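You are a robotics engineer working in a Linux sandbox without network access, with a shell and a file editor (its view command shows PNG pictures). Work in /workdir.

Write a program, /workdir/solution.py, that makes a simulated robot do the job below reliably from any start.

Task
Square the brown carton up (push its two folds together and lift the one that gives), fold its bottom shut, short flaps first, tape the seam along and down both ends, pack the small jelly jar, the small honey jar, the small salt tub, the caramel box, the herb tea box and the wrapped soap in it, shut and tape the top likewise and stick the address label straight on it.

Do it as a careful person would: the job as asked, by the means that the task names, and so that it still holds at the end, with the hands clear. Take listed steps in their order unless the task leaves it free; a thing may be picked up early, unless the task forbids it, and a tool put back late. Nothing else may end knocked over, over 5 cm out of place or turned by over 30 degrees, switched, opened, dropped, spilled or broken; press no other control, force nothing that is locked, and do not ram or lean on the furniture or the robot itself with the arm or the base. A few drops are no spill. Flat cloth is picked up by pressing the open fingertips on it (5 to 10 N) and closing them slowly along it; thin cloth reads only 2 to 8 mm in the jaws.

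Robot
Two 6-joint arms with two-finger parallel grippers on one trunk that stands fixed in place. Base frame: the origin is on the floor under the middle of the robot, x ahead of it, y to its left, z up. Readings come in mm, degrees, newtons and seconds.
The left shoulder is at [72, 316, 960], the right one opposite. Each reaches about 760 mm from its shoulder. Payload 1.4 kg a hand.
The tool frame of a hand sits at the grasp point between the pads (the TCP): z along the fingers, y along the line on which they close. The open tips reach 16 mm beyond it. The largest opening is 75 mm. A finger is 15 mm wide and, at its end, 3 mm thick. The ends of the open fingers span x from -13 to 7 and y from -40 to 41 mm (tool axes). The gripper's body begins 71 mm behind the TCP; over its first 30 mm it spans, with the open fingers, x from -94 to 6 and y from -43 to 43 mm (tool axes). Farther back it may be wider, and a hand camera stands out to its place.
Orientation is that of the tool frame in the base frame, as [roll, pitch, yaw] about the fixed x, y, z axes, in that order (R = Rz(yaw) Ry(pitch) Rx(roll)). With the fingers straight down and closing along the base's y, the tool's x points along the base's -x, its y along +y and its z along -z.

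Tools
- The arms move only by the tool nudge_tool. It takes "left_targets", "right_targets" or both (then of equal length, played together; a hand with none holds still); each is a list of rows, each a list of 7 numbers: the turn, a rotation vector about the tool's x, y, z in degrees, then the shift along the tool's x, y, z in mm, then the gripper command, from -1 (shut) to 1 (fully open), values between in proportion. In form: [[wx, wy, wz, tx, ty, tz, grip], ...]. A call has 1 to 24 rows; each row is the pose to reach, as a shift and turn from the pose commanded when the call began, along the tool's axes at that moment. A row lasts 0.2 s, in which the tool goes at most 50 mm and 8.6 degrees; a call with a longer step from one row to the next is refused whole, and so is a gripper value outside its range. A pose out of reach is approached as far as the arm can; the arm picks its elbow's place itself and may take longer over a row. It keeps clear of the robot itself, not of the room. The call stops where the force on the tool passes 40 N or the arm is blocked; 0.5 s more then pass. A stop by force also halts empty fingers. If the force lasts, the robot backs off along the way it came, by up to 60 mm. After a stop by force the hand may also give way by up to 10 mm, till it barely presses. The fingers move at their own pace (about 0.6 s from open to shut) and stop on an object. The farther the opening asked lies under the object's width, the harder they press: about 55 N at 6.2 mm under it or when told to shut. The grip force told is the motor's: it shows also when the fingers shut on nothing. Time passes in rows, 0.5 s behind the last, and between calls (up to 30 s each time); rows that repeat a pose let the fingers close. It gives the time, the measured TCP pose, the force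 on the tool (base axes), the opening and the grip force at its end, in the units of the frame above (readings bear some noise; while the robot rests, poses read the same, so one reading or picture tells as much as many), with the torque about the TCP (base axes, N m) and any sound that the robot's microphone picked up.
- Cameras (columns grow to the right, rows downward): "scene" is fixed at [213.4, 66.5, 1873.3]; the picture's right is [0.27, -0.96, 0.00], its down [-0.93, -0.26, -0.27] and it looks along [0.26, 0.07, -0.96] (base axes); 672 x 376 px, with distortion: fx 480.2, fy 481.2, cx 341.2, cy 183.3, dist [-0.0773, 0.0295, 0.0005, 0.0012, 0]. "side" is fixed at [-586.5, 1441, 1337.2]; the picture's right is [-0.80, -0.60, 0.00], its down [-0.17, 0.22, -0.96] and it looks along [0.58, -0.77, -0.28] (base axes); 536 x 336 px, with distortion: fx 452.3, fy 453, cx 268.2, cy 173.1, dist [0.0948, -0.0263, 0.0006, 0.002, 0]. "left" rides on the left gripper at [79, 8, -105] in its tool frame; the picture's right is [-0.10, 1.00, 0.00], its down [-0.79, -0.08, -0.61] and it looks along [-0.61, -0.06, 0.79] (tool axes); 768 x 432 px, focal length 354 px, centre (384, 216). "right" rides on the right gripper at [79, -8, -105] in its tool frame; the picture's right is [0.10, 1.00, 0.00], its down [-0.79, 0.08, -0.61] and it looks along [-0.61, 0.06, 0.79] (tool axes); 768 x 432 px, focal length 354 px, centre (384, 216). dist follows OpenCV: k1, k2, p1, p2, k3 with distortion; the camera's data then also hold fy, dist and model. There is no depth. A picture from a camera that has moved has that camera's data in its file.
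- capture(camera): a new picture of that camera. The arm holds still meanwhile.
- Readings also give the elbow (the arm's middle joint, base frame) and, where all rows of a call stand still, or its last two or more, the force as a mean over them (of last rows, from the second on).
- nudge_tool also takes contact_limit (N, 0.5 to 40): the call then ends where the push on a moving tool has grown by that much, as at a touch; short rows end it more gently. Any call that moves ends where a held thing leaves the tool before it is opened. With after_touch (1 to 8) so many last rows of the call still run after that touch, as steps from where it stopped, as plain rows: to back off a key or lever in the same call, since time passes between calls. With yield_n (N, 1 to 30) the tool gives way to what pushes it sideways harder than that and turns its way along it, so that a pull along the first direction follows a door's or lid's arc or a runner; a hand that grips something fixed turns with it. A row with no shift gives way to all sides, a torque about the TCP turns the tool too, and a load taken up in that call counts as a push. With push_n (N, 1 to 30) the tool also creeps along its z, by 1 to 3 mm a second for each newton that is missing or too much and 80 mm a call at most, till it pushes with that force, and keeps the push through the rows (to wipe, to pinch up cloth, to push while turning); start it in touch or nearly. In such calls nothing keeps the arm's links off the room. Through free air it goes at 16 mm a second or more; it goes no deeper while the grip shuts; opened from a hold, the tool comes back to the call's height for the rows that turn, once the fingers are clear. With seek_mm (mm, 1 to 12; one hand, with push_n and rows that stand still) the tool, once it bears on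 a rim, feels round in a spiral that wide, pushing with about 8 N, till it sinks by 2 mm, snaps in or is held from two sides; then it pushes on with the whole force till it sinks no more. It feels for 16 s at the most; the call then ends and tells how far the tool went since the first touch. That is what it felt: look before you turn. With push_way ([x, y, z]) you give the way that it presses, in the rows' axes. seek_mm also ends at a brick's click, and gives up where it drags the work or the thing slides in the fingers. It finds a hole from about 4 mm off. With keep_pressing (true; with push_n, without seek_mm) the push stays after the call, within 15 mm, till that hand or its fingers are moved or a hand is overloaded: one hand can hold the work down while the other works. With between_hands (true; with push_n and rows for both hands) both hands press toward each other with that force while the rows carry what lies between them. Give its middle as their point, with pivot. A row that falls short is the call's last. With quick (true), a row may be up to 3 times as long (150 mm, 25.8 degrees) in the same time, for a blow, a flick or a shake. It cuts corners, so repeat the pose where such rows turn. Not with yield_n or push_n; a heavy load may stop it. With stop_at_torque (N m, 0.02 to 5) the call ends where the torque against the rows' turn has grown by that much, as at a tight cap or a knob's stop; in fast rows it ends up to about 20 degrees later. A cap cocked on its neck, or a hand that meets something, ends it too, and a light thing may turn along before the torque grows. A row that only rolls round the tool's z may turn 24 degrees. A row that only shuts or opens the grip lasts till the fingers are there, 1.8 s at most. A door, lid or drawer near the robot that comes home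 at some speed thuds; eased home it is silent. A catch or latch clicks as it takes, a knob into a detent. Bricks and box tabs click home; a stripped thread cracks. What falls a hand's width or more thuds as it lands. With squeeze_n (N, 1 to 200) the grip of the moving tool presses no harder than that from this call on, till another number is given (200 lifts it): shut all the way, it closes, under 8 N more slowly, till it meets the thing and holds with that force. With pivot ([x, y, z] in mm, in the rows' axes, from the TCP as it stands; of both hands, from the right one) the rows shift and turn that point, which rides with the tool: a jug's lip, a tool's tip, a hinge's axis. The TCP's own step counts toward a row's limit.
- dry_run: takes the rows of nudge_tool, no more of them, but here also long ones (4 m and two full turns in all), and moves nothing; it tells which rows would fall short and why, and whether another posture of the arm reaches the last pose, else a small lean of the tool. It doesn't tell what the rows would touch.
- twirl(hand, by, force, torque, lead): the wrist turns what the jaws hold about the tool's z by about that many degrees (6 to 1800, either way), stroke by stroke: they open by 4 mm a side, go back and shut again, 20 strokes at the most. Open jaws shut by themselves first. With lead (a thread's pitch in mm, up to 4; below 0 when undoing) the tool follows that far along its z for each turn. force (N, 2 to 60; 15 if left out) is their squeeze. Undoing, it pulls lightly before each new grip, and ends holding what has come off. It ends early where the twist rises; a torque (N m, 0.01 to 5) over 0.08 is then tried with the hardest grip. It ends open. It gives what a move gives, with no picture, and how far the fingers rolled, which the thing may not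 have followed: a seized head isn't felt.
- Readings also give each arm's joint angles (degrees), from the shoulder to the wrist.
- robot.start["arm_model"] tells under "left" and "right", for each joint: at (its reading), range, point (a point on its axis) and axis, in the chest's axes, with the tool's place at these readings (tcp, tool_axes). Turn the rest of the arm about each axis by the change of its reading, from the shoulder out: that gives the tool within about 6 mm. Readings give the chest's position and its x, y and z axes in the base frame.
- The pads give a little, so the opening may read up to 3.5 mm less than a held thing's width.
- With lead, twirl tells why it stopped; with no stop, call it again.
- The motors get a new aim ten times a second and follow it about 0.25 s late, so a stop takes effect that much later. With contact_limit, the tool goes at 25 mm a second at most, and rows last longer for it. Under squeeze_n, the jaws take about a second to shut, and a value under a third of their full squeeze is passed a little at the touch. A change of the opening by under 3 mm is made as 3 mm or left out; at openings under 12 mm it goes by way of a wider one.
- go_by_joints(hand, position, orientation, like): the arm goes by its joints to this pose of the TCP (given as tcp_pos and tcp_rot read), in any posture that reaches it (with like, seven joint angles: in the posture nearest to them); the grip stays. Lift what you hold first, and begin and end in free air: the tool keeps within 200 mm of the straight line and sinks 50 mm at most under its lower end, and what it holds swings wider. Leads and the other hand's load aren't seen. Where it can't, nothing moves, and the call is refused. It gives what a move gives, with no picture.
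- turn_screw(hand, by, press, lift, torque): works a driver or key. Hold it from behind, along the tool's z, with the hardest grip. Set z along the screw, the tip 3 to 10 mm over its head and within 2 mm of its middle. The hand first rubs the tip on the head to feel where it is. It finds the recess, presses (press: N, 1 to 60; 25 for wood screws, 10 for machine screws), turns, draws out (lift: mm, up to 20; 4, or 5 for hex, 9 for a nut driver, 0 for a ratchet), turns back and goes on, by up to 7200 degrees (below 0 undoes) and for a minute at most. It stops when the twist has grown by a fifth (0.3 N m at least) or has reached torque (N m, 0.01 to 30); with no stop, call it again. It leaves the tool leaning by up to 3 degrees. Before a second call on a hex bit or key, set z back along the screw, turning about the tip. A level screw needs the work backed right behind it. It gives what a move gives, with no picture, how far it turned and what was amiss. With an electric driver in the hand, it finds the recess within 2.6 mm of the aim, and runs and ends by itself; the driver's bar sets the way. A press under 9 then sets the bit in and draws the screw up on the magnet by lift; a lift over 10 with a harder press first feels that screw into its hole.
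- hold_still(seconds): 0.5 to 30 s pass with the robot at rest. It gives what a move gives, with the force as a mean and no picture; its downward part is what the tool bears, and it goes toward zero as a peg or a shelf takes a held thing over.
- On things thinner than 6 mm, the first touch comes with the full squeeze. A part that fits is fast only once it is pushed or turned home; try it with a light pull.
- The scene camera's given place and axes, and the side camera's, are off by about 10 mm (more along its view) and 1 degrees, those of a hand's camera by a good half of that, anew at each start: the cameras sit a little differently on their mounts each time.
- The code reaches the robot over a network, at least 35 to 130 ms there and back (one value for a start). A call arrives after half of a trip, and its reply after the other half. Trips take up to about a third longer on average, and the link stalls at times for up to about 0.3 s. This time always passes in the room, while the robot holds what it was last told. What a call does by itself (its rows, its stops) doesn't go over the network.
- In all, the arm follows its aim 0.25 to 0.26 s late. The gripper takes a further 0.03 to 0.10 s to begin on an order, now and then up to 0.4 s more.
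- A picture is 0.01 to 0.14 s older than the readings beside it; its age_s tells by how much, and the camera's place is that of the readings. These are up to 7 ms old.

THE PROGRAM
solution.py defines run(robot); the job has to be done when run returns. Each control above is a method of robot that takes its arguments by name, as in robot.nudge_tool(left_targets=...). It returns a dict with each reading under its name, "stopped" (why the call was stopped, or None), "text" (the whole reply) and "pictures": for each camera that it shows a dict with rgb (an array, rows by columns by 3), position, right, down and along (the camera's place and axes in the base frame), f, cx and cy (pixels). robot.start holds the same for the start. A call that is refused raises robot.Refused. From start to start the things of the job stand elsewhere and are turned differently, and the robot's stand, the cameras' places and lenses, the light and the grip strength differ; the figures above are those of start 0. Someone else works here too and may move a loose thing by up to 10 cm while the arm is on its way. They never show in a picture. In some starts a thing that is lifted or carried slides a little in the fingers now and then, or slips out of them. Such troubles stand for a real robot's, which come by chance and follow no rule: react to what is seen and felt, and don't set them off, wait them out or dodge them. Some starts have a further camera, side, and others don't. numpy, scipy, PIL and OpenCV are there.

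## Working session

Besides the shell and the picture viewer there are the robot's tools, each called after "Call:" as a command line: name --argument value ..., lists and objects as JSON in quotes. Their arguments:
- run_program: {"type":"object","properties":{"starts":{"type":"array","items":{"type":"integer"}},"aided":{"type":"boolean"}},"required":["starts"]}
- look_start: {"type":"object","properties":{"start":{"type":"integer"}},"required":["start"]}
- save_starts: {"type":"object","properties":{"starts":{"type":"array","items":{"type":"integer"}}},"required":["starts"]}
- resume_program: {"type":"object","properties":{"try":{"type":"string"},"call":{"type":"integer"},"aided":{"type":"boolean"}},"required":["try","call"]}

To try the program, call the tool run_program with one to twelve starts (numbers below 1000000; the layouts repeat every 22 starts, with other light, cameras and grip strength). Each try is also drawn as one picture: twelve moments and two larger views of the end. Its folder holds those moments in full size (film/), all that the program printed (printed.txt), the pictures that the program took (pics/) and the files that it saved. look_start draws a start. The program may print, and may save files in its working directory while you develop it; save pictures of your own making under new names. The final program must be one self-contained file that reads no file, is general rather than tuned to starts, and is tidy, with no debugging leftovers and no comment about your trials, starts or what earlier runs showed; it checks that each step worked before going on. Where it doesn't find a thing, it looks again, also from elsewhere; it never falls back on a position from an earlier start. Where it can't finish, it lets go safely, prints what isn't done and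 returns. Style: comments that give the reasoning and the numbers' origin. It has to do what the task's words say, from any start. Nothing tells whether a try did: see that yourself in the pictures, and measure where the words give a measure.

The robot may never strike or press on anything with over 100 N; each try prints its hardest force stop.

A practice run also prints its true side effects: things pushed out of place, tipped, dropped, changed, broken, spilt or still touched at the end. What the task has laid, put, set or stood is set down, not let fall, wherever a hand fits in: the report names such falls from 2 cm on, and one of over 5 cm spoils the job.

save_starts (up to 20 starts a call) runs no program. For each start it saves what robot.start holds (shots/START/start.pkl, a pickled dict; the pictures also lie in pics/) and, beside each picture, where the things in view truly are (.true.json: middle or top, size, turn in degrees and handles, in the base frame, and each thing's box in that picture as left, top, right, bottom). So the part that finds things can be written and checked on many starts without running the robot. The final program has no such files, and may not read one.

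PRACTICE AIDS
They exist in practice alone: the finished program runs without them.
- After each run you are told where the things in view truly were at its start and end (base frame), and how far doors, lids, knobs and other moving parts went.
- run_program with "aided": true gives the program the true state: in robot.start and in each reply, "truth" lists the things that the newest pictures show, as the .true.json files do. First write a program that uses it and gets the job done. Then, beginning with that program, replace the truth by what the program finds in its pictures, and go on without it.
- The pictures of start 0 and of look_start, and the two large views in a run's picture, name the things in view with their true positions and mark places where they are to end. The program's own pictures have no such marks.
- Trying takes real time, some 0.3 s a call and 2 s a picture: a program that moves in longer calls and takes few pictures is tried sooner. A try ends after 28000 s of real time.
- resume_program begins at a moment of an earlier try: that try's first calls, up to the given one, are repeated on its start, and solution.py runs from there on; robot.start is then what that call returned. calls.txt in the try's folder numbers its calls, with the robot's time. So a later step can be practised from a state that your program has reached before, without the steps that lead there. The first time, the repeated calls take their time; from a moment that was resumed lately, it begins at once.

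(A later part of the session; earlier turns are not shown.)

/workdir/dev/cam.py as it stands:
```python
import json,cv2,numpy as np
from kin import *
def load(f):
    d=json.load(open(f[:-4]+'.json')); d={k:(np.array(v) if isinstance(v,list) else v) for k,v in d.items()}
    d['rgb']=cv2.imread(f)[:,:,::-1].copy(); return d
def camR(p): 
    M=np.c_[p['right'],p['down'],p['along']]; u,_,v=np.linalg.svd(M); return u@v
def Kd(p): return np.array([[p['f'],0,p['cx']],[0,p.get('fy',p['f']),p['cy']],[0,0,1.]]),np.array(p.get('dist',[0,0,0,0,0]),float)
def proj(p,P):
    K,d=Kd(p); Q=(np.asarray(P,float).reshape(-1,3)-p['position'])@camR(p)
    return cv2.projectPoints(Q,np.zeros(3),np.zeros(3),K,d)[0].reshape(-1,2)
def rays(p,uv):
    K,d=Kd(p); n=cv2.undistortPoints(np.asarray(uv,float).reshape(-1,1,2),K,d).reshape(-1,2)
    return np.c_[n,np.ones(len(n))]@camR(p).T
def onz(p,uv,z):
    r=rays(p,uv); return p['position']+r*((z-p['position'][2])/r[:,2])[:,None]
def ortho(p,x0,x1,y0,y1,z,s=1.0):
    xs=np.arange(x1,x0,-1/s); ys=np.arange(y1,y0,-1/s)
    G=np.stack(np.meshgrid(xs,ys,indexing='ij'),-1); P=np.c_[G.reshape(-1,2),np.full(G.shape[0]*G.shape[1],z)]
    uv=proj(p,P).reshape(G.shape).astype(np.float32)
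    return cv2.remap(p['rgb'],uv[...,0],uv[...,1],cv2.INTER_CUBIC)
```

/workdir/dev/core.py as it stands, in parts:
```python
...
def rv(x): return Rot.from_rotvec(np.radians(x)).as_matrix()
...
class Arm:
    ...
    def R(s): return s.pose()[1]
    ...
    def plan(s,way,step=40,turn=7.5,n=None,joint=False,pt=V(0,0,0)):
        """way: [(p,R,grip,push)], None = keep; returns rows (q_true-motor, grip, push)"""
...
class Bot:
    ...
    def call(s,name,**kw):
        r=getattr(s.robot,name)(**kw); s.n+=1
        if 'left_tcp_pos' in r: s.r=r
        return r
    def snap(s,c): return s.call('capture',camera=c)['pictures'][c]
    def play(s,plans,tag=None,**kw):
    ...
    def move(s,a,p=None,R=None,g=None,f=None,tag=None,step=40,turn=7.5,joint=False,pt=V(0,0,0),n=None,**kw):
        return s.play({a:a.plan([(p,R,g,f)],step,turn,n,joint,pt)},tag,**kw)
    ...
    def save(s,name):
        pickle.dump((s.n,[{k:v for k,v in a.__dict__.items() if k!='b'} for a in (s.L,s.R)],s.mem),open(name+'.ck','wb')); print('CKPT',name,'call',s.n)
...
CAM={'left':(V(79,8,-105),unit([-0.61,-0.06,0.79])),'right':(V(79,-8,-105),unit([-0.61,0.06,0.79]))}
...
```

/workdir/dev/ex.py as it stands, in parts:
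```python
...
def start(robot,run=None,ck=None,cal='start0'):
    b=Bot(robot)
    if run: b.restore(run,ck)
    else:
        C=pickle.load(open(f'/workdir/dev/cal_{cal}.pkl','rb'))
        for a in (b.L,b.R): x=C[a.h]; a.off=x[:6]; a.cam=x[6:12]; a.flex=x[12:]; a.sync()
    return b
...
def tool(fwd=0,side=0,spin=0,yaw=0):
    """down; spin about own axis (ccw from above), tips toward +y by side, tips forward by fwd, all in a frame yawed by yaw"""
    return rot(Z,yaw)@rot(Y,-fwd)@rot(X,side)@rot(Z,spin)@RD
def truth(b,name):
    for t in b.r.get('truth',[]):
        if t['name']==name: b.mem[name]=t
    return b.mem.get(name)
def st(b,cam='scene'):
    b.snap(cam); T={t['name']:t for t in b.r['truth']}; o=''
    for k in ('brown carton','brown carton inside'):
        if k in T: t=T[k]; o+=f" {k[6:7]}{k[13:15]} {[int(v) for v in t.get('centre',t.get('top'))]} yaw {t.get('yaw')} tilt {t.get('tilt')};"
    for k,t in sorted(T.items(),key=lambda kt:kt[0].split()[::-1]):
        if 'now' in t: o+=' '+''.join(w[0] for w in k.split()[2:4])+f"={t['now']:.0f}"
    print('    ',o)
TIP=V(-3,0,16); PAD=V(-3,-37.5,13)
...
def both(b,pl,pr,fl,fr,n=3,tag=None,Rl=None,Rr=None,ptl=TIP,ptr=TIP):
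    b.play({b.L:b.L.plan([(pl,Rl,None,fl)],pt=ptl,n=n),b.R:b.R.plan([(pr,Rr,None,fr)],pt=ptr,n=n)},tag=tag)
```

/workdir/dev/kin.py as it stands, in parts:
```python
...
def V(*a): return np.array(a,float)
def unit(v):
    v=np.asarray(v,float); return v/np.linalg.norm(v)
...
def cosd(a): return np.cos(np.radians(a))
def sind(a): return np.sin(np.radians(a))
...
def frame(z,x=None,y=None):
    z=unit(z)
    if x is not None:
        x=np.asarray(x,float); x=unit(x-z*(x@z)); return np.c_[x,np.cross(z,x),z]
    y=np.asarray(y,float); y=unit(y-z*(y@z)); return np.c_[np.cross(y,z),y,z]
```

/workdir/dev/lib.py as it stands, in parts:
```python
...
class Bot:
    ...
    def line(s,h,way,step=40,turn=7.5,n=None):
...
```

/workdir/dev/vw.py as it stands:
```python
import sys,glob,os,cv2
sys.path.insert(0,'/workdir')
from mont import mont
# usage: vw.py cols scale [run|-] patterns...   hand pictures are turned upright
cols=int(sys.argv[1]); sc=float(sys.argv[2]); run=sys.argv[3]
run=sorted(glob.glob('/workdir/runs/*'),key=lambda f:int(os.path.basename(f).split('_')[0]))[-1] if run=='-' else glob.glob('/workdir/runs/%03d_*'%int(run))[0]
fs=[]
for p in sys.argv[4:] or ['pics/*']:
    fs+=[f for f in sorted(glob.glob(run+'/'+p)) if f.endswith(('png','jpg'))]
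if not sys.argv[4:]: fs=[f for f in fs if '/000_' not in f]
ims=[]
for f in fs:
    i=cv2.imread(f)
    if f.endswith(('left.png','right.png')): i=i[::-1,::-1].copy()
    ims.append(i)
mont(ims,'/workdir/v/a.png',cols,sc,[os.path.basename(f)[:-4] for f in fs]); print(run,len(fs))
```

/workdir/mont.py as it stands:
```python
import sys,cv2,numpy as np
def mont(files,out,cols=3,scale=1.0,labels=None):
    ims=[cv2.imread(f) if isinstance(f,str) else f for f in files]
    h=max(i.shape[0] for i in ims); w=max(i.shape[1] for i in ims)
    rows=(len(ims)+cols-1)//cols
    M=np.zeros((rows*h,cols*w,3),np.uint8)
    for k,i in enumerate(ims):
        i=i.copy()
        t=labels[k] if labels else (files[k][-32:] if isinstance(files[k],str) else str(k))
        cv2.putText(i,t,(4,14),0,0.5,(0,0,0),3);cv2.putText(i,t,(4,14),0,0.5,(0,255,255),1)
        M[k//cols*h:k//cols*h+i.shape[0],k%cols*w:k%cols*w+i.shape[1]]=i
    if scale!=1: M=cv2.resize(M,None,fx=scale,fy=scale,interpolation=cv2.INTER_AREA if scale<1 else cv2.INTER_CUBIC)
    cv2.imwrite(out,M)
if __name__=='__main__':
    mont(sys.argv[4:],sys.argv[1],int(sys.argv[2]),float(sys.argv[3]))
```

Call:
run_program --starts '[17]' --aided true

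```text
start 17: the program ran to its end; ended at 35 s after 29 calls; force stops 0; side effects: parcel is still touched; parcel back is still touched; picture: runs/016_start17/film.png
truly, at the start (base frame, mm): brown carton middle [485.0, 75.0, 722.0], turned -90.0 degrees; small jelly jar middle [433.0, 266.0, 751.0], turned -35.0 degrees; brown carton inside top [440.0, 75.0, 798.0], turned -90.0 degrees; small honey jar middle [507.0, 452.0, 751.0], turned -70.0 degrees; small salt tub middle [341.0, 399.0, 750.0], turned 109.0 degrees; caramel box middle [333.0, -496.0, 750.0], turned 93.0 degrees; herb tea box middle [327.0, -334.0, 752.0], turned -88.0 degrees; wrapped soap middle [347.0, -421.0, 737.0], turned 63.0 degrees; address label middle [555.0, 335.0, 795.0], turned -90.0 degrees; brown carton back bottom flap middle [396.0, -75.0, 731.0], turned to 0.0 degrees (shut 90.0, open 0.0); brown carton left bottom flap middle [400.0, 110.0, 728.0], turned to 0.0 degrees (shut 90.0, open 0.0); brown carton front bottom flap middle [396.0, 75.0, 722.0], turned to 0.0 degrees (shut 90.0, open 0.0); brown carton back wall middle [485.0, -75.0, 731.0], turned to 178.0 degrees (shut 90.0, open 0.0); brown carton left wall middle [485.0, 110.0, 728.0], turned to 2.0 degrees (shut 90.0, open 0.0); label feeder middle [581.0, 335.0, 757.0], turned -90.0 degrees; brown carton back top flap middle [574.0, -75.0, 731.0], turned to 0.0 degrees (shut 90.0, open 0.0)
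truly, at the end (base frame, mm): brown carton middle [475.0, 34.0, 722.0], turned -91.0 degrees; small jelly jar middle [336.0, 551.0, 751.0], turned -33.0 degrees; brown carton inside top [430.0, 34.0, 799.0], turned -91.0 degrees; small honey jar middle [507.0, 452.0, 751.0], turned -70.0 degrees; small salt tub middle [341.0, 399.0, 750.0], turned 109.0 degrees; caramel box middle [333.0, -496.0, 750.0], turned 93.0 degrees; herb tea box middle [327.0, -334.0, 752.0], turned -88.0 degrees; wrapped soap middle [347.0, -421.0, 737.0], turned 63.0 degrees; address label middle [555.0, 335.0, 795.0], turned -90.0 degrees; brown carton right wall middle [472.0, -150.0, 739.0], turned to 13.3 degrees (shut 90.0, open 0.0); brown carton left wall middle [475.0, 71.0, 743.0], turned to 13.3 degrees (shut 90.0, open 0.0); brown carton right bottom flap middle [387.0, -148.0, 739.0], turned to 0.0 degrees (shut 90.0, open 0.0); brown carton back wall middle [473.0, -112.0, 760.0], turned to 166.7 degrees (shut 90.0, open 0.0); brown carton left bottom flap middle [391.0, 73.0, 743.0], turned to -0.0 degrees (shut 90.0, open 0.0); brown carton left top flap middle [560.0, 70.0, 743.0], turned to -0.0 degrees (shut 90.0, open 0.0); brown carton back bottom flap middle [384.0, -111.0, 760.0], turned to -0.0 degrees (shut 90.0, open 0.0)
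truly, parts that move: brown carton back bottom flap turns from 90 (shut) to 0 (open) degrees: 0 at the start, 0 to 0 on the way, -0 at the end; brown carton left bottom flap turns from 90 (shut) to 0 (open) degrees: 0 at the start, 0 to 0 on the way, -0 at the end; brown carton front bottom flap turns from 90 (shut) to 0 (open) degrees: 0 at the start, 0 to 0 on the way, 0 at the end; brown carton back wall turns from 90 (shut) to 0 (open) degrees: 178 at the start, 166.7 to 178 on the way, 166.7 at the end; brown carton left wall turns from 90 (shut) to 0 (open) degrees: 2 at the start, 2 to 13.3 on the way, 13.3 at the end; brown carton back top flap turns from 90 (shut) to 0 (open) degrees: 0 at the start, 0 to 0 on the way, -0 at the end; brown carton left top flap turns from 90 (shut) to 0 (open) degrees: 0 at the start, 0 to 0 on the way, -0 at the end; brown carton front top flap turns from 90 (shut) to 0 (open) degrees: 0 at the start, 0 to 0 on the way, 0 at the end
      c [474, 33, 722] yaw -91.0 tilt 0; cin [429, 34, 798] yaw -91.0 tilt None; bb=0 fb=0 lb=0 bt=0 ft=0 bw=178 lw=2
CKPT slid call 18
      c [474, 34, 729] yaw -91.0 tilt 4; cin [430, 40, 805] yaw -91.0 tilt None; bb=0 fb=0 lb=0 bt=0 lt=0 bw=178 lw=2
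#26 (35, 0) l p[467 147 739] err[-3 -9 1] 2deg felt[ -0.3 -24.8 -2.8] gap 0.0
#26 (35, 0) r p[ 466 -213 766] err[-4 16 6] 4deg felt[ 0.6 23.4 -0.3] gap 0.0
      c [475, 34, 722] yaw -91.0 tilt 0; cin [430, 34, 799] yaw -91.0 tilt None; bb=-0 fb=0 lb=-0 bt=-0 lt=-0 bw=167 lw=13
CKPT open call 29
```

```bash
cd /workdir
cat > solution.py <<'E'
import sys; sys.path.insert(0,'/workdir/dev')
from ex import *
def run(robot):
    b=start(robot,'016_start17','open'); L,R=b.L,b.R
    x=475; yl=144
    both(b,None,V(x,yl-368,755),V(0,-8,-2),V(0,8,-1)); st(b)
    for th,f in ((22,5),(30,3),(45,2)):
        d=unit(V(0,220+150*cosd(th),-150*sind(th)))
        both(b,None,V(x,yl-223-150*cosd(th),715+150*sind(th)),V(0,-f*d[1],-1),d*f,n=4,tag=th); st(b)
    b.save('45')
    b.move(R,V(x,yl-400,830),f=0*X,pt=TIP,step=10); st(b)
    b.call('hold_still',seconds=10); st(b)
    b.save('rel')
E
```

```text
(no output)
```

Call:
resume_program --try "runs/016_start17" --call 29 --aided true

```text
start 17: the program ran to its end; ended at 53 s after 12 calls; force stops 0; side effects: none; picture: runs/017_start17/film.png
truly, at the start (base frame, mm): brown carton middle [485.0, 75.0, 722.0], turned -90.0 degrees; small jelly jar middle [433.0, 266.0, 751.0], turned -35.0 degrees; brown carton inside top [440.0, 75.0, 798.0], turned -90.0 degrees; small honey jar middle [507.0, 452.0, 751.0], turned -70.0 degrees; small salt tub middle [341.0, 399.0, 750.0], turned 109.0 degrees; caramel box middle [333.0, -496.0, 750.0], turned 93.0 degrees; herb tea box middle [327.0, -334.0, 752.0], turned -88.0 degrees; wrapped soap middle [347.0, -421.0, 737.0], turned 63.0 degrees; address label middle [555.0, 335.0, 795.0], turned -90.0 degrees; brown carton back bottom flap middle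 [396.0, -75.0, 731.0], turned to 0.0 degrees (shut 90.0, open 0.0); brown carton left bottom flap middle [400.0, 110.0, 728.0], turned to 0.0 degrees (shut 90.0, open 0.0); brown carton front bottom flap middle [396.0, 75.0, 722.0], turned to 0.0 degrees (shut 90.0, open 0.0); brown carton back wall middle [485.0, -75.0, 731.0], turned to 178.0 degrees (shut 90.0, open 0.0); brown carton left wall middle [485.0, 110.0, 728.0], turned to 2.0 degrees (shut 90.0, open 0.0); label feeder middle [581.0, 335.0, 757.0], turned -90.0 degrees; brown carton back top flap middle [574.0, -75.0, 731.0], turned to 0.0 degrees (shut 90.0, open 0.0)
truly, at the end (base frame, mm): brown carton middle [475.0, 32.0, 722.0], turned -91.0 degrees; small jelly jar middle [336.0, 551.0, 751.0], turned -33.0 degrees; brown carton inside top [430.0, 33.0, 798.0], turned -91.0 degrees; small honey jar middle [507.0, 452.0, 751.0], turned -70.0 degrees; small salt tub middle [341.0, 399.0, 750.0], turned 109.0 degrees; caramel box middle [333.0, -496.0, 750.0], turned 93.0 degrees; herb tea box middle [327.0, -334.0, 752.0], turned -88.0 degrees; wrapped soap middle [347.0, -421.0, 737.0], turned 63.0 degrees; address label middle [555.0, 335.0, 795.0], turned -90.0 degrees; brown carton left wall middle [475.0, 67.0, 728.0], turned to 2.0 degrees (shut 90.0, open 0.0); brown carton left bottom flap middle [391.0, 69.0, 729.0], turned to -1.2 degrees (shut 90.0, open 0.0); brown carton left top flap middle [560.0, 66.0, 728.0], turned to 0.1 degrees (shut 90.0, open 0.0); brown carton front bottom flap middle [386.0, 34.0, 722.0], turned to 0.8 degrees (shut 90.0, open 0.0); brown carton front top flap middle [564.0, 31.0, 722.0], turned to 0.1 degrees (shut 90.0, open 0.0); brown carton right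 wall middle [471.0, -153.0, 724.0], turned to 2.0 degrees (shut 90.0, open 0.0); brown carton back wall middle [472.0, -117.0, 731.0], turned to 178.0 degrees (shut 90.0, open 0.0)
truly, parts that move: brown carton back bottom flap turns from 90 (shut) to 0 (open) degrees: 0 at the start, 0 to 0 on the way, -0 at the end; brown carton left bottom flap turns from 90 (shut) to 0 (open) degrees: 0 at the start, -1.2 to 0 on the way, -1.2 at the end; brown carton front bottom flap turns from 90 (shut) to 0 (open) degrees: 0 at the start, 0 to 0.8 on the way, 0.8 at the end; brown carton back wall turns from 90 (shut) to 0 (open) degrees: 178 at the start, 166.7 to 178 on the way, 178 at the end; brown carton left wall turns from 90 (shut) to 0 (open) degrees: 2 at the start, 2 to 13.3 on the way, 2 at the end; brown carton back top flap turns from 90 (shut) to 0 (open) degrees: 0 at the start, 0 to 0 on the way, -0 at the end; brown carton left top flap turns from 90 (shut) to 0 (open) degrees: 0 at the start, 0 to 0.1 on the way, 0.1 at the end; brown carton front top flap turns from 90 (shut) to 0 (open) degrees: 0 at the start, 0 to 0.1 on the way, 0.1 at the end
#30 l p[467 154 738] err[-2 -3 -0] 1deg felt[ 0.2 -8.6 -3.4] gap 0.0
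#30 r p[ 467 -217 769] err[-3 7 -1] 2deg felt[0.6 6.8 1.4] gap 0.0
      c [475, 34, 724] yaw -91.0 tilt 1; cin [430, 35, 801] yaw -91.0 tilt None; bb=-0 fb=0 lb=-0 bt=-0 lt=-0 bw=168 lw=12
#32 22 l p[467 154 737] err[-2 -2 -1] 1deg felt[ 0.2 -5.8 -2.7] gap 0.0
#32 22 r p[ 467 -217 782] err[-4 1 -5] 1deg felt[0.2 4.6 3.4] gap 0.0
      c [475, 34, 731] yaw -91.0 tilt 5; cin [430, 41, 807] yaw -91.0 tilt None; bb=-0 fb=0 lb=-0 bt=-0 lt=-0 bw=172 lw=8
#34 30 l p[468 155 737] err[-2 -1 -1] 1deg felt[ 0.3 -4 -2.8] gap 0.0
#34 30 r p[ 467 -215 801] err[-4 -6 -5] 1deg felt[0.4 3.8 3.5] gap 0.0
      c [475, 34, 738] yaw -91.0 tilt 8; cin [430, 46, 814] yaw -91.0 tilt None; bb=-0 fb=0 lb=-0 ft=0 lt=-0 bw=174 lw=6
#36 45 l p[468 155 737] err[-2 -1 -1] 1deg felt[ 0.3 -3.1 -2.9] gap 0.0
#36 45 r p[ 467 -205 834] err[ -4 -20 -2] 4deg felt[0.6 5.3 2.4] gap 0.0
      c [475, 36, 748] yaw -91.0 tilt 14; cin [430, 55, 822] yaw -91.0 tilt None; bb=-0 fb=0 lb=-0 ft=0 lt=-0 bw=174 lw=6
CKPT 45 call 37
#38 r p[ 470 -255 842] err[-1 1 -3] 0deg felt[ 0.1 -0.2 2 ] gap 0.0
      c [475, 32, 722] yaw -91.0 tilt 0; cin [430, 33, 798] yaw -91.0 tilt None; fb=1 lb=-1 ft=0 lt=0 bw=178 lw=2
      c [475, 32, 722] yaw -91.0 tilt 0; cin [430, 33, 798] yaw -91.0 tilt None; fb=1 lb=-1 ft=0 lt=0 bw=178 lw=2
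CKPT rel call 41
```

```bash
cd /workdir; cat > solution.py <<'E'
import sys; sys.path.insert(0,'/workdir/dev')
from ex import *
def run(robot):
    b=start(robot,'016_start17','open'); L,R=b.L,b.R
    x=475; yl=144
    for th,f in ((13,16),(22,14),(32,12),(45,9),(60,7),(75,5.5),(90,4.5),(105,4),(115,4)):
        d=unit(V(0,220+150*cosd(th),-150*sind(th)))
        both(b,None,V(x,yl-224-150*cosd(th),714+150*sind(th)),V(0,-f*d[1],-1),d*f,n=4,tag=th,Rl=tool(5,-max(35,th-62)),Rr=tool(5+th/5,-th/10)); st(b)
        if th in (45,90,115): b.snap('right')
    b.save('over')
    for th,f in ((100,1),(90,0),(75,0),(60,0)):
        d=unit(V(0,220+150*cosd(th),-150*sind(th)))
        b.move(R,V(x,yl-224-150*cosd(th),714+150*sind(th)),f=d*f,n=4,pt=TIP); st(b)
    b.move(R,V(x,yl-400,880),f=0*X,pt=TIP,step=10); st(b)
    b.call('hold_still',seconds=10); st(b)
    b.save('rel')
E
```

```text
(no output)
```

Call:
resume_program --try "runs/016_start17" --call 29 --aided true

```text
start 17: the program ran to its end; ended at 68 s after 33 calls; force stops 0; side effects: parcel is still touched; parcel left is still touched; picture: runs/018_start17/film.png
truly, at the start (base frame, mm): brown carton middle [485.0, 75.0, 722.0], turned -90.0 degrees; small jelly jar middle [433.0, 266.0, 751.0], turned -35.0 degrees; brown carton inside top [440.0, 75.0, 798.0], turned -90.0 degrees; small honey jar middle [507.0, 452.0, 751.0], turned -70.0 degrees; small salt tub middle [341.0, 399.0, 750.0], turned 109.0 degrees; caramel box middle [333.0, -496.0, 750.0], turned 93.0 degrees; herb tea box middle [327.0, -334.0, 752.0], turned -88.0 degrees; wrapped soap middle [347.0, -421.0, 737.0], turned 63.0 degrees; address label middle [555.0, 335.0, 795.0], turned -90.0 degrees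; brown carton back bottom flap middle [396.0, -75.0, 731.0], turned to 0.0 degrees (shut 90.0, open 0.0); brown carton left bottom flap middle [400.0, 110.0, 728.0], turned to 0.0 degrees (shut 90.0, open 0.0); brown carton front bottom flap middle [396.0, 75.0, 722.0], turned to 0.0 degrees (shut 90.0, open 0.0); brown carton back wall middle [485.0, -75.0, 731.0], turned to 178.0 degrees (shut 90.0, open 0.0); brown carton left wall middle [485.0, 110.0, 728.0], turned to 2.0 degrees (shut 90.0, open 0.0); label feeder middle [581.0, 335.0, 757.0], turned -90.0 degrees; brown carton back top flap middle [574.0, -75.0, 731.0], turned to 0.0 degrees (shut 90.0, open 0.0)
truly, at the end (base frame, mm): brown carton middle [473.0, 31.0, 722.0], turned -92.0 degrees; small jelly jar middle [336.0, 551.0, 751.0], turned -33.0 degrees; brown carton inside top [429.0, 33.0, 798.0], turned -92.0 degrees; small honey jar middle [507.0, 452.0, 751.0], turned -70.0 degrees; small salt tub middle [341.0, 399.0, 750.0], turned 109.0 degrees; caramel box middle [333.0, -496.0, 750.0], turned 93.0 degrees; herb tea box middle [327.0, -334.0, 752.0], turned -88.0 degrees; wrapped soap middle [347.0, -421.0, 737.0], turned 63.0 degrees; address label middle [555.0, 335.0, 795.0], turned -90.0 degrees; brown carton left wall middle [476.0, 103.0, 788.0], turned to 57.7 degrees (shut 90.0, open 0.0); brown carton left bottom flap middle [391.0, 105.0, 788.0], turned to -0.0 degrees (shut 90.0, open 0.0); brown carton left top flap middle [561.0, 100.0, 788.0], turned to 0.5 degrees (shut 90.0, open 0.0); brown carton front bottom flap middle [385.0, 34.0, 722.0], turned to 0.5 degrees (shut 90.0, open 0.0); brown carton front top flap middle [562.0, 28.0, 722.0], turned to 0.0 degrees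 (shut 90.0, open 0.0); brown carton right wall middle [469.0, -120.0, 786.0], turned to 57.7 degrees (shut 90.0, open 0.0); brown carton right bottom flap middle [384.0, -118.0, 786.0], turned to 0.0 degrees (shut 90.0, open 0.0)
truly, parts that move: brown carton back bottom flap turns from 90 (shut) to 0 (open) degrees: 0 at the start, 0 to 0 on the way, -0 at the end; brown carton left bottom flap turns from 90 (shut) to 0 (open) degrees: 0 at the start, 0 to 0 on the way, -0 at the end; brown carton front bottom flap turns from 90 (shut) to 0 (open) degrees: 0 at the start, 0 to 0.5 on the way, 0.5 at the end; brown carton back wall turns from 90 (shut) to 0 (open) degrees: 178 at the start, 61 to 178 on the way, 117.6 at the end; brown carton left wall turns from 90 (shut) to 0 (open) degrees: 2 at the start, 2 to 119 on the way, 57.7 at the end; brown carton back top flap turns from 90 (shut) to 0 (open) degrees: 0 at the start, 0 to 0 on the way, 0 at the end; brown carton right wall turns from 90 (shut) to 0 (open) degrees: 13.3 at the start, 11 to 119 on the way, 57.7 at the end; brown carton right bottom flap turns from 90 (shut) to 0 (open) degrees: 0 at the start, 0 to 0 on the way, 0 at the end
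 34, 799] yaw -91.0 tilt None; bb=-0 lb=-0 rb=0 lt=-0 bw=136 lw=44 rw=44
#39 60 l p[468 154 738] err[-2 -2 -0] 1deg felt[ 0.2 -7.1 -2.5] gap 0.0
#39 60 r p[ 463 -150 862] err[-4 4 4] 1deg felt[ 0.3 5.7 -1.7] gap 0.0
      c [474, 33, 722] yaw -91.0 tilt 0; cin [430, 33, 799] yaw -91.0 tilt None; bb=-0 lb=-0 rb=0 lt=-0 bw=120 lw=60 rw=60
#41 75 l p[468 154 737] err[-2 -2 -0] 1deg felt[ 0.2 -5.7 -2.8] gap 0.0
#41 75 r p[ 464 -103 881] err[-2 13 8] 3deg felt[ 1  2.7 -4.9] gap 0.0
      c [475, 32, 723] yaw -91.0 tilt 1; cin [430, 32, 800] yaw -91.0 tilt None; bb=-0 lb=-0 rb=0 lt=-0 bw=100 lw=80 rw=80
#43 90 l p[468 155 737] err[-2 -1 -1] 1deg felt[ 0.1 -4.7 -2.9] gap 0.0
#43 90 r p[461 -63 874] err[-5 14 -4] 3deg felt[ 0.2 1.2 -1.1] gap 0.0
      c [474, 32, 725] yaw -92.0 tilt 0; cin [429, 33, 801] yaw -92.0 tilt None; lb=-0 rb=0 lt=-0 rt=-0 bw=82 lw=98 rw=98
#46 105 l p[468 157 736] err[-2 -1 -1] 1deg felt[ 0.1 -2.8 -1.1] gap 0.0
#46 105 r p[460 -33 866] err[-6 5 -6] 2deg felt[ 0.3 2 -0.3] gap 0.0
      c [472, 32, 724] yaw -92.0 tilt 1; cin [427, 33, 800] yaw -92.0 tilt None; lb=-0 rb=0 lt=0 rt=-0 bw=70 lw=110 rw=110
#48 115 l p[468 160 734] err[-2 -0 -0] 1deg felt[ 0.2 -2.5 -0.4] gap 0.0
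#48 115 r p[459 -10 857] err[-6 3 -5] 2deg felt[ 0.4 2.3 -1.2] gap 0.0
      c [471, 33, 724] yaw -93.0 tilt 1; cin [426, 34, 801] yaw -93.0 tilt None; lb=-0 rb=0 lt=0 rt=-0 bw=61 lw=119 rw=119
CKPT over call 50
#51 r p[462 -49 869] err[-3 2 -6] 1deg felt[0.2 0.4 0.3] gap 0.0
      c [472, 33, 724] yaw -92.0 tilt 1; cin [429, 34, 801] yaw -92.0 tilt None; lb=-0 rb=0 lt=0 rt=-0 bw=76 lw=104 rw=104
#53 r p[462 -80 872] err[-3 -3 -4] 1deg felt[0 0.4 0.9] gap 0.0
      c [473, 32, 723] yaw -92.0 tilt 0; cin [429, 34, 800] yaw -92.0 tilt None; lb=-0 rb=0 lt=0 rt=-0 bw=88 lw=92 rw=92
#55 r p[ 462 -118 868] err[-3 -3 -4] 1deg felt[-0.1 0.4 0.8] gap 0.0
      c [473, 32, 722] yaw -92.0 tilt 0; cin [429, 33, 799] yaw -92.0 tilt None; lb=-0 rb=0 lt=0 rt=-0 bw=103 lw=77 rw=77
#57 r p[ 462 -152 854] err[-3 -1 -2] 1deg felt[ 0.4 0.1 -0.8] gap 0.0
      c [474, 32, 722] yaw -92.0 tilt 0; cin [429, 34, 799] yaw -92.0 tilt None; lb=-0 rb=0 lt=0 rt=-0 bw=118 lw=62 rw=62
#59 r p[ 466 -251 891] err[ 1 1 -1] 0deg felt[-0.2 -0.1 0.2] gap 0.0
      c [474, 32, 722] yaw -92.0 tilt 0; cin [429, 33, 798] yaw -92.0 tilt None; fb=0 lb=-0 rb=0 ft=0 lt=0 lw=58 rw=58
      c [473, 31, 722] yaw -92.0 tilt 0; cin [429, 33, 798] yaw -92.0 tilt None; fb=0 lb=-0 rb=0 ft=0 lt=0 lw=58 rw=58
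CKPT rel call 62
```

```bash
cd /workdir; head -12 runs/018_start17/printed.txt | cut -c1-120; cat > solution.py <<'E'
import sys; sys.path.insert(0,'/workdir/dev')
from ex import *
def run(robot):
    b=start(robot,'018_start17','over'); L,R=b.L,b.R
    x=473; yl=143
    def fold(th): return V(x,yl-220-150*cosd(th),724+150*sind(th))
    b.call('hold_still',seconds=30)
    b.play({R:R.plan([(fold(th)+V(0,-4,-10),None,None,0*X) for th in (100,85,70,55)]+[(V(x,yl-400,880),)],pt=TIP,step=10)},tag=''); st(b)
    th=truth(b,'brown carton left wall')['now']
    CAP=V(-3,-10,2)
    b.move(R,fold(th)+V(0,-30,40),tool(15,35),1,pt=CAP,tag=''); b.move(R,fold(th)+V(0,-4,4),pt=CAP,step=15)
    for th,f in ((75,2),(90,3),(110,3)):
        d=unit(V(0,220+150*cosd(th),-150*sind(th)))
        both(b,None,fold(th)+V(0,-4,4),V(0,-f*d[1],-1),d*f,n=4,tag='',ptr=CAP); st(b)
    b.move(R,fold(120)+V(0,-4,4),f=V(0,1,-6),pt=CAP,n=4); st(b)
    b.move(L,V(x,yl+120,780),f=0*X,pt=TIP,tag=''); b.move(L,V(330,350,950),tool(),joint=True,tag=''); st(b)
    b.save('cap')
    for top in (135,150,165):
        b.play({R:R.plan([(fold(th)+V(0,-4,4),tool(22,35),None,V(0,0,-5)) for th in range(120,top+1,15)],pt=CAP,step=10)}); st(b)
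        b.play({R:R.plan([(fold(th)+V(0,-4,4),None,None,V(0,0,0)) for th in range(top-15,60,-15)],pt=CAP,step=10)},tag=''); st(b)
        break
E
```

```text
#30 13 l p[467 151 738] err[-3 -5 1] 1deg felt[ 0.1 -15.8 -1.9] gap 0.0
#30 13 r p[ 465 -216 761] err[-5 9 -2] 3deg felt[ 0.9 13.6 -1.3] gap 0.0
      c [475, 34, 722] yaw -91.0 tilt 0; cin [430, 34, 799] yaw -91.0 tilt None; bb=-0 lb=-0 rb=0 lt=-0 bw=169 lw=11 rw=
#32 22 l p[468 152 738] err[-2 -5 0] 1deg felt[ 0.1 -13.9 -2.1] gap 0.0
#32 22 r p[ 462 -212 780] err[-7 7 -5] 3deg felt[ 0.3 12  0.3] gap 0.0
      c [474, 34, 722] yaw -91.0 tilt 1; cin [429, 35, 799] yaw -91.0 tilt None; bb=-0 lb=-0 rb=0 lt=-0 bw=161 lw=19 rw=
#34 32 l p[468 152 738] err[-2 -4 0] 1deg felt[ 0.1 -11.9 -2.3] gap 0.0
#34 32 r p[ 463 -202 805] err[-6 5 -4] 2deg felt[ 0.1 10.4 -0.3] gap 0.0
      c [474, 33, 722] yaw -91.0 tilt 0; cin [430, 35, 799] yaw -91.0 tilt None; bb=-0 lb=-0 rb=0 lt=-0 bw=151 lw=29 rw=
#36 45 l p[468 153 738] err[-2 -3 0] 1deg felt[ 0.1 -9.1 -2.6] gap 0.0
#36 45 r p[ 463 -181 836] err[-5 4 2] 1deg felt[ 0.5 7.6 -0.8] gap 0.0
      c [474, 33, 722] yaw -91.0 tilt 0; cin [430, 34, 799] yaw -91.0 tilt None; bb=-0 lb=-0 rb=0 lt=-0 bw=136 lw=44 rw=
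```

Call:
resume_program --try "runs/018_start17" --call 50 --aided true

```text
start 17: the program ran to its end; ended at 104 s after 21 calls; force stops 0; side effects: none; picture: runs/019_start17/film.png
truly, at the start (base frame, mm): brown carton middle [485.0, 75.0, 722.0], turned -90.0 degrees; small jelly jar middle [433.0, 266.0, 751.0], turned -35.0 degrees; brown carton inside top [440.0, 75.0, 798.0], turned -90.0 degrees; small honey jar middle [507.0, 452.0, 751.0], turned -70.0 degrees; small salt tub middle [341.0, 399.0, 750.0], turned 109.0 degrees; caramel box middle [333.0, -496.0, 750.0], turned 93.0 degrees; herb tea box middle [327.0, -334.0, 752.0], turned -88.0 degrees; wrapped soap middle [347.0, -421.0, 737.0], turned 63.0 degrees; address label middle [555.0, 335.0, 795.0], turned -90.0 degrees; brown carton back bottom flap middle [396.0, -75.0, 731.0], turned to 0.0 degrees (shut 90.0, open 0.0); brown carton left bottom flap middle [400.0, 110.0, 728.0], turned to 0.0 degrees (shut 90.0, open 0.0); brown carton front bottom flap middle [396.0, 75.0, 722.0], turned to 0.0 degrees (shut 90.0, open 0.0); brown carton back wall middle [485.0, -75.0, 731.0], turned to 178.0 degrees (shut 90.0, open 0.0); brown carton left wall middle [485.0, 110.0, 728.0], turned to 2.0 degrees (shut 90.0, open 0.0); label feeder middle [581.0, 335.0, 757.0], turned -90.0 degrees; brown carton back top flap middle [574.0, -75.0, 731.0], turned to 0.0 degrees (shut 90.0, open 0.0)
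truly, at the end (base frame, mm): brown carton middle [476.0, 46.0, 722.0], turned -92.0 degrees; small jelly jar middle [336.0, 551.0, 751.0], turned -33.0 degrees; brown carton inside top [431.0, 47.0, 798.0], turned -92.0 degrees; small honey jar middle [507.0, 452.0, 751.0], turned -70.0 degrees; small salt tub middle [341.0, 399.0, 750.0], turned 109.0 degrees; caramel box middle [333.0, -496.0, 750.0], turned 93.0 degrees; herb tea box middle [327.0, -334.0, 752.0], turned -88.0 degrees; wrapped soap middle [347.0, -421.0, 737.0], turned 63.0 degrees; address label middle [550.0, 379.0, 795.0], turned -111.0 degrees; brown carton right wall middle [473.0, -77.0, 798.0], turned to 81.9 degrees (shut 90.0, open 0.0); brown carton right bottom flap middle [388.0, -74.0, 797.0], turned to 0.0 degrees (shut 90.0, open 0.0); brown carton right top flap middle [558.0, -79.0, 797.0], turned to -0.0 degrees (shut 90.0, open 0.0); brown carton back wall middle [475.0, 25.0, 874.0], turned to 98.2 degrees (shut 90.0, open 0.0); brown carton back bottom flap middle [387.0, 27.0, 874.0], turned to -0.0 degrees (shut 90.0, open 0.0); brown carton back top flap middle [564.0, 22.0, 874.0], turned to -0.0 degrees (shut 90.0, open 0.0); brown carton front bottom flap middle [387.0, 48.0, 722.0], turned to 0.5 degrees (shut 90.0, open 0.0)
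truly, parts that move: brown carton back bottom flap turns from 90 (shut) to 0 (open) degrees: 0 at the start, 0 to 0 on the way, -0 at the end; brown carton left bottom flap turns from 90 (shut) to 0 (open) degrees: 0 at the start, 0 to 0 on the way, -0 at the end; brown carton front bottom flap turns from 90 (shut) to 0 (open) degrees: 0 at the start, 0 to 0.5 on the way, 0.5 at the end; brown carton back wall turns from 90 (shut) to 0 (open) degrees: 178 at the start, 45 to 178 on the way, 98.2 at the end; brown carton left wall turns from 90 (shut) to 0 (open) degrees: 2 at the start, 2 to 119.3 on the way, 117.5 at the end; brown carton back top flap turns from 90 (shut) to 0 (open) degrees: 0 at the start, 0 to 0 on the way, -0 at the end; brown carton right wall turns from 90 (shut) to 0 (open) degrees: 13.3 at the start, 11 to 135 on the way, 81.9 at the end; brown carton right bottom flap turns from 90 (shut) to 0 (open) degrees: 0 at the start, 0 to 0 on the way, 0 at the end
      c [472, 31, 722] yaw -92.0 tilt 0; cin [428, 33, 799] yaw -92.0 tilt None; fb=0 lb=-0 rb=0 ft=0 lt=1 lw=69 rw=69
#56 r p[ 466 -126 875] err[-2 1 0] 0deg felt[ 0.1 0.5 -1.5] gap 74.9
      c [473, 30, 722] yaw -92.0 tilt 0; cin [428, 32, 799] yaw -92.0 tilt None; bb=-0 lb=-0 rb=0 lt=1 bw=111 lw=69 rw=69
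      c [473, 30, 722] yaw -92.0 tilt 0; cin [428, 31, 799] yaw -92.0 tilt None; bb=-0 lb=-0 rb=0 lt=1 bw=95 lw=85 rw=85
      c [473, 30, 723] yaw -92.0 tilt 1; cin [428, 31, 800] yaw -92.0 tilt None; bb=-0 lb=-0 rb=0 lt=1 bw=72 lw=108 rw=108
#63 r p[464 -5 851] err[ -5 -6 -13] 3deg felt[ 0.1 1.6 -4.4] gap 74.9
      c [473, 30, 723] yaw -92.0 tilt 1; cin [428, 31, 800] yaw -92.0 tilt None; lb=-0 rb=0 lt=1 rt=-0 bw=61 lw=119 rw=119
      c [472, 31, 722] yaw -92.0 tilt 0; cin [428, 32, 798] yaw -92.0 tilt None; bb=-0 fb=0 rb=0 bt=-0 rt=-0 bw=62 rw=118
CKPT cap call 67
#68 r p[462 20 825] err[ -5 -12 -14] 3deg felt[ 0.3 2 -4.5] gap 74.9
      c [473, 35, 722] yaw -92.0 tilt 0; cin [429, 36, 798] yaw -92.0 tilt None; bb=-0 fb=0 rb=0 ft=0 rt=-0 bw=45 rw=135
      c [476, 46, 722] yaw -92.0 tilt 0; cin [431, 47, 798] yaw -92.0 tilt None; bb=-0 fb=0 rb=0 bt=-0 rt=-0 bw=98 rw=82
```

```bash
cd /workdir
cat > solution.py <<'E'
import sys; sys.path.insert(0,'/workdir/dev')
from ex import *
def run(robot):
    b=start(robot,'019_start17','cap'); L,R=b.L,b.R
    x=473; yl=143
    def fold(th): return V(x,yl-220-150*cosd(th),724+150*sind(th))
    CAP=V(-3,-10,2)
    b.play({R:R.plan([(fold(th)+V(0,-4,4),tool(22,35),None,V(0,0,-5)) for th in range(120,151,15)],pt=CAP,step=10)}); st(b)
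    b.play({R:R.plan([(fold(th)+V(0,-4,4),None,None,V(0,0,0)) for th in range(135,80,-15)]+[(fold(90)+V(0,-50,60),)],pt=CAP,step=10)},tag=''); st(b)
    b.save('square')
    c=V(*truth(b,'brown carton')['centre'])
    b.move(L,c+V(0,60,220),tool(20),1,joint=True,pt=TIP,tag=''); b.move(L,c+V(0,60,155),f=V(0,0,-5),pt=TIP,step=15)
    h=c+V(-47,-110,77); P=lambda a,r=60,o=6: h+r*V(-cosd(a),sind(a),0)+o*V(-sind(a),-cosd(a),0)
    b.move(R,P(0,60,30)+Z*120,tool(20,30),-1,joint=True,pt=TIP,tag=''); b.move(R,P(0,60,30),tool(45,20,-60),pt=TIP,tag='')
    for top in (45,90,135):
        b.play({R:R.plan([(P(a),tool(min(45+a/2,80),20-a/6,-60)) for a in range(0,top+1,15)],pt=TIP,step=10)}); st(b)
        b.play({R:R.plan([(P(a),tool(min(45+max(a,0)/2,80),20-a/6,-60)) for a in range(top,-16,-15)],pt=TIP,step=20)},tag=''); st(b)
    b.snap('right')
E
```

```text
(no output)
```

Call:
resume_program --try "runs/019_start17" --call 67 --aided true

```text
start 17: the program ran to its end; ended at 124 s after 21 calls; force stops 0; side effects: parcel back is still touched; picture: runs/020_start17/film.png
truly, at the start (base frame, mm): brown carton middle [485.0, 75.0, 722.0], turned -90.0 degrees; small jelly jar middle [433.0, 266.0, 751.0], turned -35.0 degrees; brown carton inside top [440.0, 75.0, 798.0], turned -90.0 degrees; small honey jar middle [507.0, 452.0, 751.0], turned -70.0 degrees; small salt tub middle [341.0, 399.0, 750.0], turned 109.0 degrees; caramel box middle [333.0, -496.0, 750.0], turned 93.0 degrees; herb tea box middle [327.0, -334.0, 752.0], turned -88.0 degrees; wrapped soap middle [347.0, -421.0, 737.0], turned 63.0 degrees; address label middle [555.0, 335.0, 795.0], turned -90.0 degrees; brown carton back bottom flap middle [396.0, -75.0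, 731.0], turned to 0.0 degrees (shut 90.0, open 0.0); brown carton left bottom flap middle [400.0, 110.0, 728.0], turned to 0.0 degrees (shut 90.0, open 0.0); brown carton front bottom flap middle [396.0, 75.0, 722.0], turned to 0.0 degrees (shut 90.0, open 0.0); brown carton back wall middle [485.0, -75.0, 731.0], turned to 178.0 degrees (shut 90.0, open 0.0); brown carton left wall middle [485.0, 110.0, 728.0], turned to 2.0 degrees (shut 90.0, open 0.0); label feeder middle [581.0, 335.0, 757.0], turned -90.0 degrees; brown carton back top flap middle [574.0, -75.0, 731.0], turned to 0.0 degrees (shut 90.0, open 0.0)
truly, at the end (base frame, mm): brown carton middle [511.0, 91.0, 723.0], turned -91.0 degrees; small jelly jar middle [336.0, 551.0, 751.0], turned -33.0 degrees; brown carton inside top [465.0, 92.0, 799.0], turned -91.0 degrees; small honey jar middle [507.0, 452.0, 751.0], turned -70.0 degrees; small salt tub middle [341.0, 399.0, 750.0], turned 109.0 degrees; caramel box middle [333.0, -496.0, 750.0], turned 93.0 degrees; herb tea box middle [327.0, -334.0, 752.0], turned -88.0 degrees; wrapped soap middle [347.0, -421.0, 737.0], turned 63.0 degrees; address label middle [550.0, 379.0, 795.0], turned -111.0 degrees; brown carton back wall middle [509.0, 107.0, 875.0], turned to 84.0 degrees (shut 90.0, open 0.0); brown carton right bottom flap middle [423.0, -12.0, 798.0], turned to -0.8 degrees (shut 90.0, open 0.0); brown carton back bottom flap middle [420.0, 108.0, 875.0], turned to -1.3 degrees (shut 90.0, open 0.0); brown carton back top flap middle [597.0, 106.0, 877.0], turned to -0.0 degrees (shut 90.0, open 0.0); brown carton front bottom flap middle [422.0, 93.0, 722.0], turned to 1.3 degrees (shut 90.0, open 0.0); brown carton left wall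 middle [511.0, 211.0, 799.0], turned to 96.0 degrees (shut 90.0, open 0.0); brown carton right wall middle [508.0, -13.0, 799.0], turned to 96.0 degrees (shut 90.0, open 0.0)
truly, parts that move: brown carton back bottom flap turns from 90 (shut) to 0 (open) degrees: 0 at the start, -1.9 to 0 on the way, -1.3 at the end; brown carton left bottom flap turns from 90 (shut) to 0 (open) degrees: 0 at the start, 0 to 0 on the way, -0 at the end; brown carton front bottom flap turns from 90 (shut) to 0 (open) degrees: 0 at the start, 0 to 1.4 on the way, 1.3 at the end; brown carton back wall turns from 90 (shut) to 0 (open) degrees: 178 at the start, 45 to 178 on the way, 84 at the end; brown carton left wall turns from 90 (shut) to 0 (open) degrees: 2 at the start, 2 to 119.3 on the way, 96 at the end; brown carton back top flap turns from 90 (shut) to 0 (open) degrees: 0 at the start, 0 to 0 on the way, -0 at the end; brown carton right wall turns from 90 (shut) to 0 (open) degrees: 119 at the start, 69.2 to 135 on the way, 96 at the end; brown carton right bottom flap turns from 90 (shut) to 0 (open) degrees: 0 at the start, -0.9 to 4.4 on the way, -0.8 at the end
#68 r p[477 54 823] err[10 -2 15] 2deg felt[ 1  3.6 -9.8] gap 74.6
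      c [491, 72, 722] yaw -91.0 tilt 0; bb=-0 fb=0 rb=0 bt=-0 ft=0 rt=-0 bw=45 rw=135
      c [480, 65, 722] yaw -91.0 tilt 0; cin [436, 65, 798] yaw -91.0 tilt None; bb=-0 lb=-0 rb=0 bt=-0 rt=-0 bw=95 rw=85
CKPT square call 71
#73 l p[465 114 893] err[ -7 -11  2] 3deg felt[ 3  1.1 -9.3] gap 74.9
#76 r p[391 13 868] err[20 20 64] 15deg felt[-0.2 -0 -7.5] gap 0.0
      c [511, 91, 723] yaw -91.0 tilt 1; bb=-1 lb=-0 rb=4 bt=-0 lt=1 bw=76 lw=104 rw=104
      c [511, 91, 724] yaw -91.0 tilt 2; bb=-1 lb=-0 rb=-1 bt=-0 lt=1 bw=84 lw=96 rw=96
  TEXT ['the right forearm leant on something, up to 21 N']
#80 r p[379  2 804] err[-32 -14  4] 8deg felt[12.8 -0 -1.9] gap 0.0
      c [511, 91, 723] yaw -91.0 tilt 1; bb=-1 fb=1 lb=-0 rb=-1 bt=-0 bw=84 lw=96 rw=96
  TEXT ['the right forearm leant on something, up to 20 N']
      c [511, 91, 723] yaw -91.0 tilt 1; bb=-1 fb=1 lb=-0 rb=-1 bt=-0 bw=84 lw=96 rw=96
  TEXT ['the right forearm leant on something, up to 16 N']
#84 r p[386 24 808] err[-69 19  7] 10deg felt[ 51.6 13.1 -23.1] gap 0.0
      c [511, 91, 723] yaw -91.0 tilt 1; bb=-1 fb=1 lb=-0 rb=-1 bt=-0 bw=84 lw=96 rw=96
      c [511, 91, 723] yaw -91.0 tilt 1; bb=-1 fb=1 lb=-0 rb=-1 bt=-0 bw=84 lw=96 rw=96
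```

```bash
cd /workdir; python3 dev/vw.py 2 1 - 'film/0[79]*' 'film/1*'; cd dev; python3 -c "
from ex import *
for p,R in ((V(391,13,868),tool(45,20,-60)),(V(379,2,804),tool(80,5,-60))):
    q,m=ik('right',p,R); print(q,m,fk('right',q,True)[:4])
"
```

```text
/workdir/runs/020_start17 4
[ 41.9  16.8 131.8 -16.  100.9  88.8] 29.233080432264728 (array([  74.9, -286.6,  960. ]), array([ 131.7, -235.6, 1212.7]), array([ 264.7, -116.1, 1034.9]), array([305.3, -79.7, 984.8]))
[ 56.9  51.  142.4 -87.5 140.7  73.3] 0.4819590887852314 (array([  70.9, -283.3,  960. ]), array([ 183.1, -111.5, 1126.3]), array([ 184. , -110.1,  874.1]), array([222.9, -50.5, 853.9]))
```

View /workdir/v/a.png

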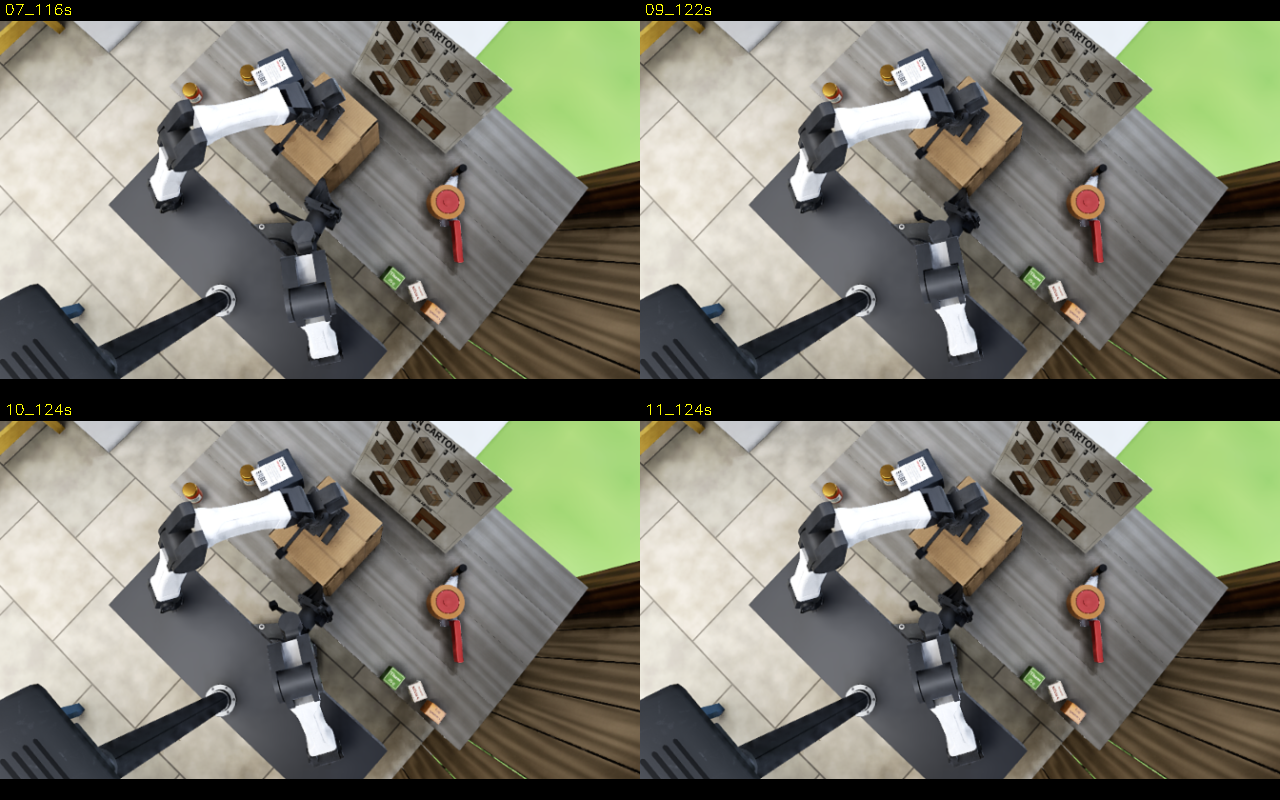

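```bash
cd /workdir; cat > dev/sil.py <<'E'
from ex import *
from cam import *
import sys,glob; sys.path.insert(0,'/workdir')
from mont import mont
log=pickle.load(open('/workdir/runs/012_start17/log.pkl','rb')); fs=sorted(glob.glob('/workdir/runs/012_start17/pics/*right.png'))[1:]
ims=[]
for k in (1,2,3):
    n,(pl,Rl),(pr,Rr),c=log[k]; p=load(fs[k])
    Rc=frame(CAM['right'][1],x=V(.1,1,0)); Rc=Rr@rv(c[3:])@Rc
    p['position']=pr+Rr@(CAM['right'][0]+c[:3]); p['right'],p['down'],p['along']=Rc.T
    s=2.0; us=np.arange(-130,130,1/s); vs=np.arange(-300,40,1/s); U,W=np.meshgrid(us,vs)
    x0=(0,-44,-44)[k-1]; sg=np.sign(Rl[0,1])
    P=pl+np.c_[np.full(U.size,x0),sg*U.ravel(),W.ravel()]@Rl.T
    uv=proj(p,P).reshape(*U.shape,2).astype(np.float32); im=cv2.remap(p['rgb'],uv[...,0],uv[...,1],cv2.INTER_CUBIC)[:,:,::-1]
    im=(255*(im/255.)**.5).astype(np.uint8).copy()
    for u in range(-120,121,20): cv2.line(im,(int((u+130)*s),0),(int((u+130)*s),999),(0,0,255) if u==0 else (0,160,0),1)
    for v in range(-280,41,20): cv2.line(im,(0,int((v+300)*s)),(999,int((v+300)*s)),(0,0,255) if v==0 else (0,160,0),1); cv2.putText(im,str(v),(0,int((v+300)*s)),0,.4,(255,0,0))
    ims.append(im)
mont(ims,'/workdir/v/a.png',3,1)
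E
cd dev; python3 sil.py
```

```text
(no output)
```

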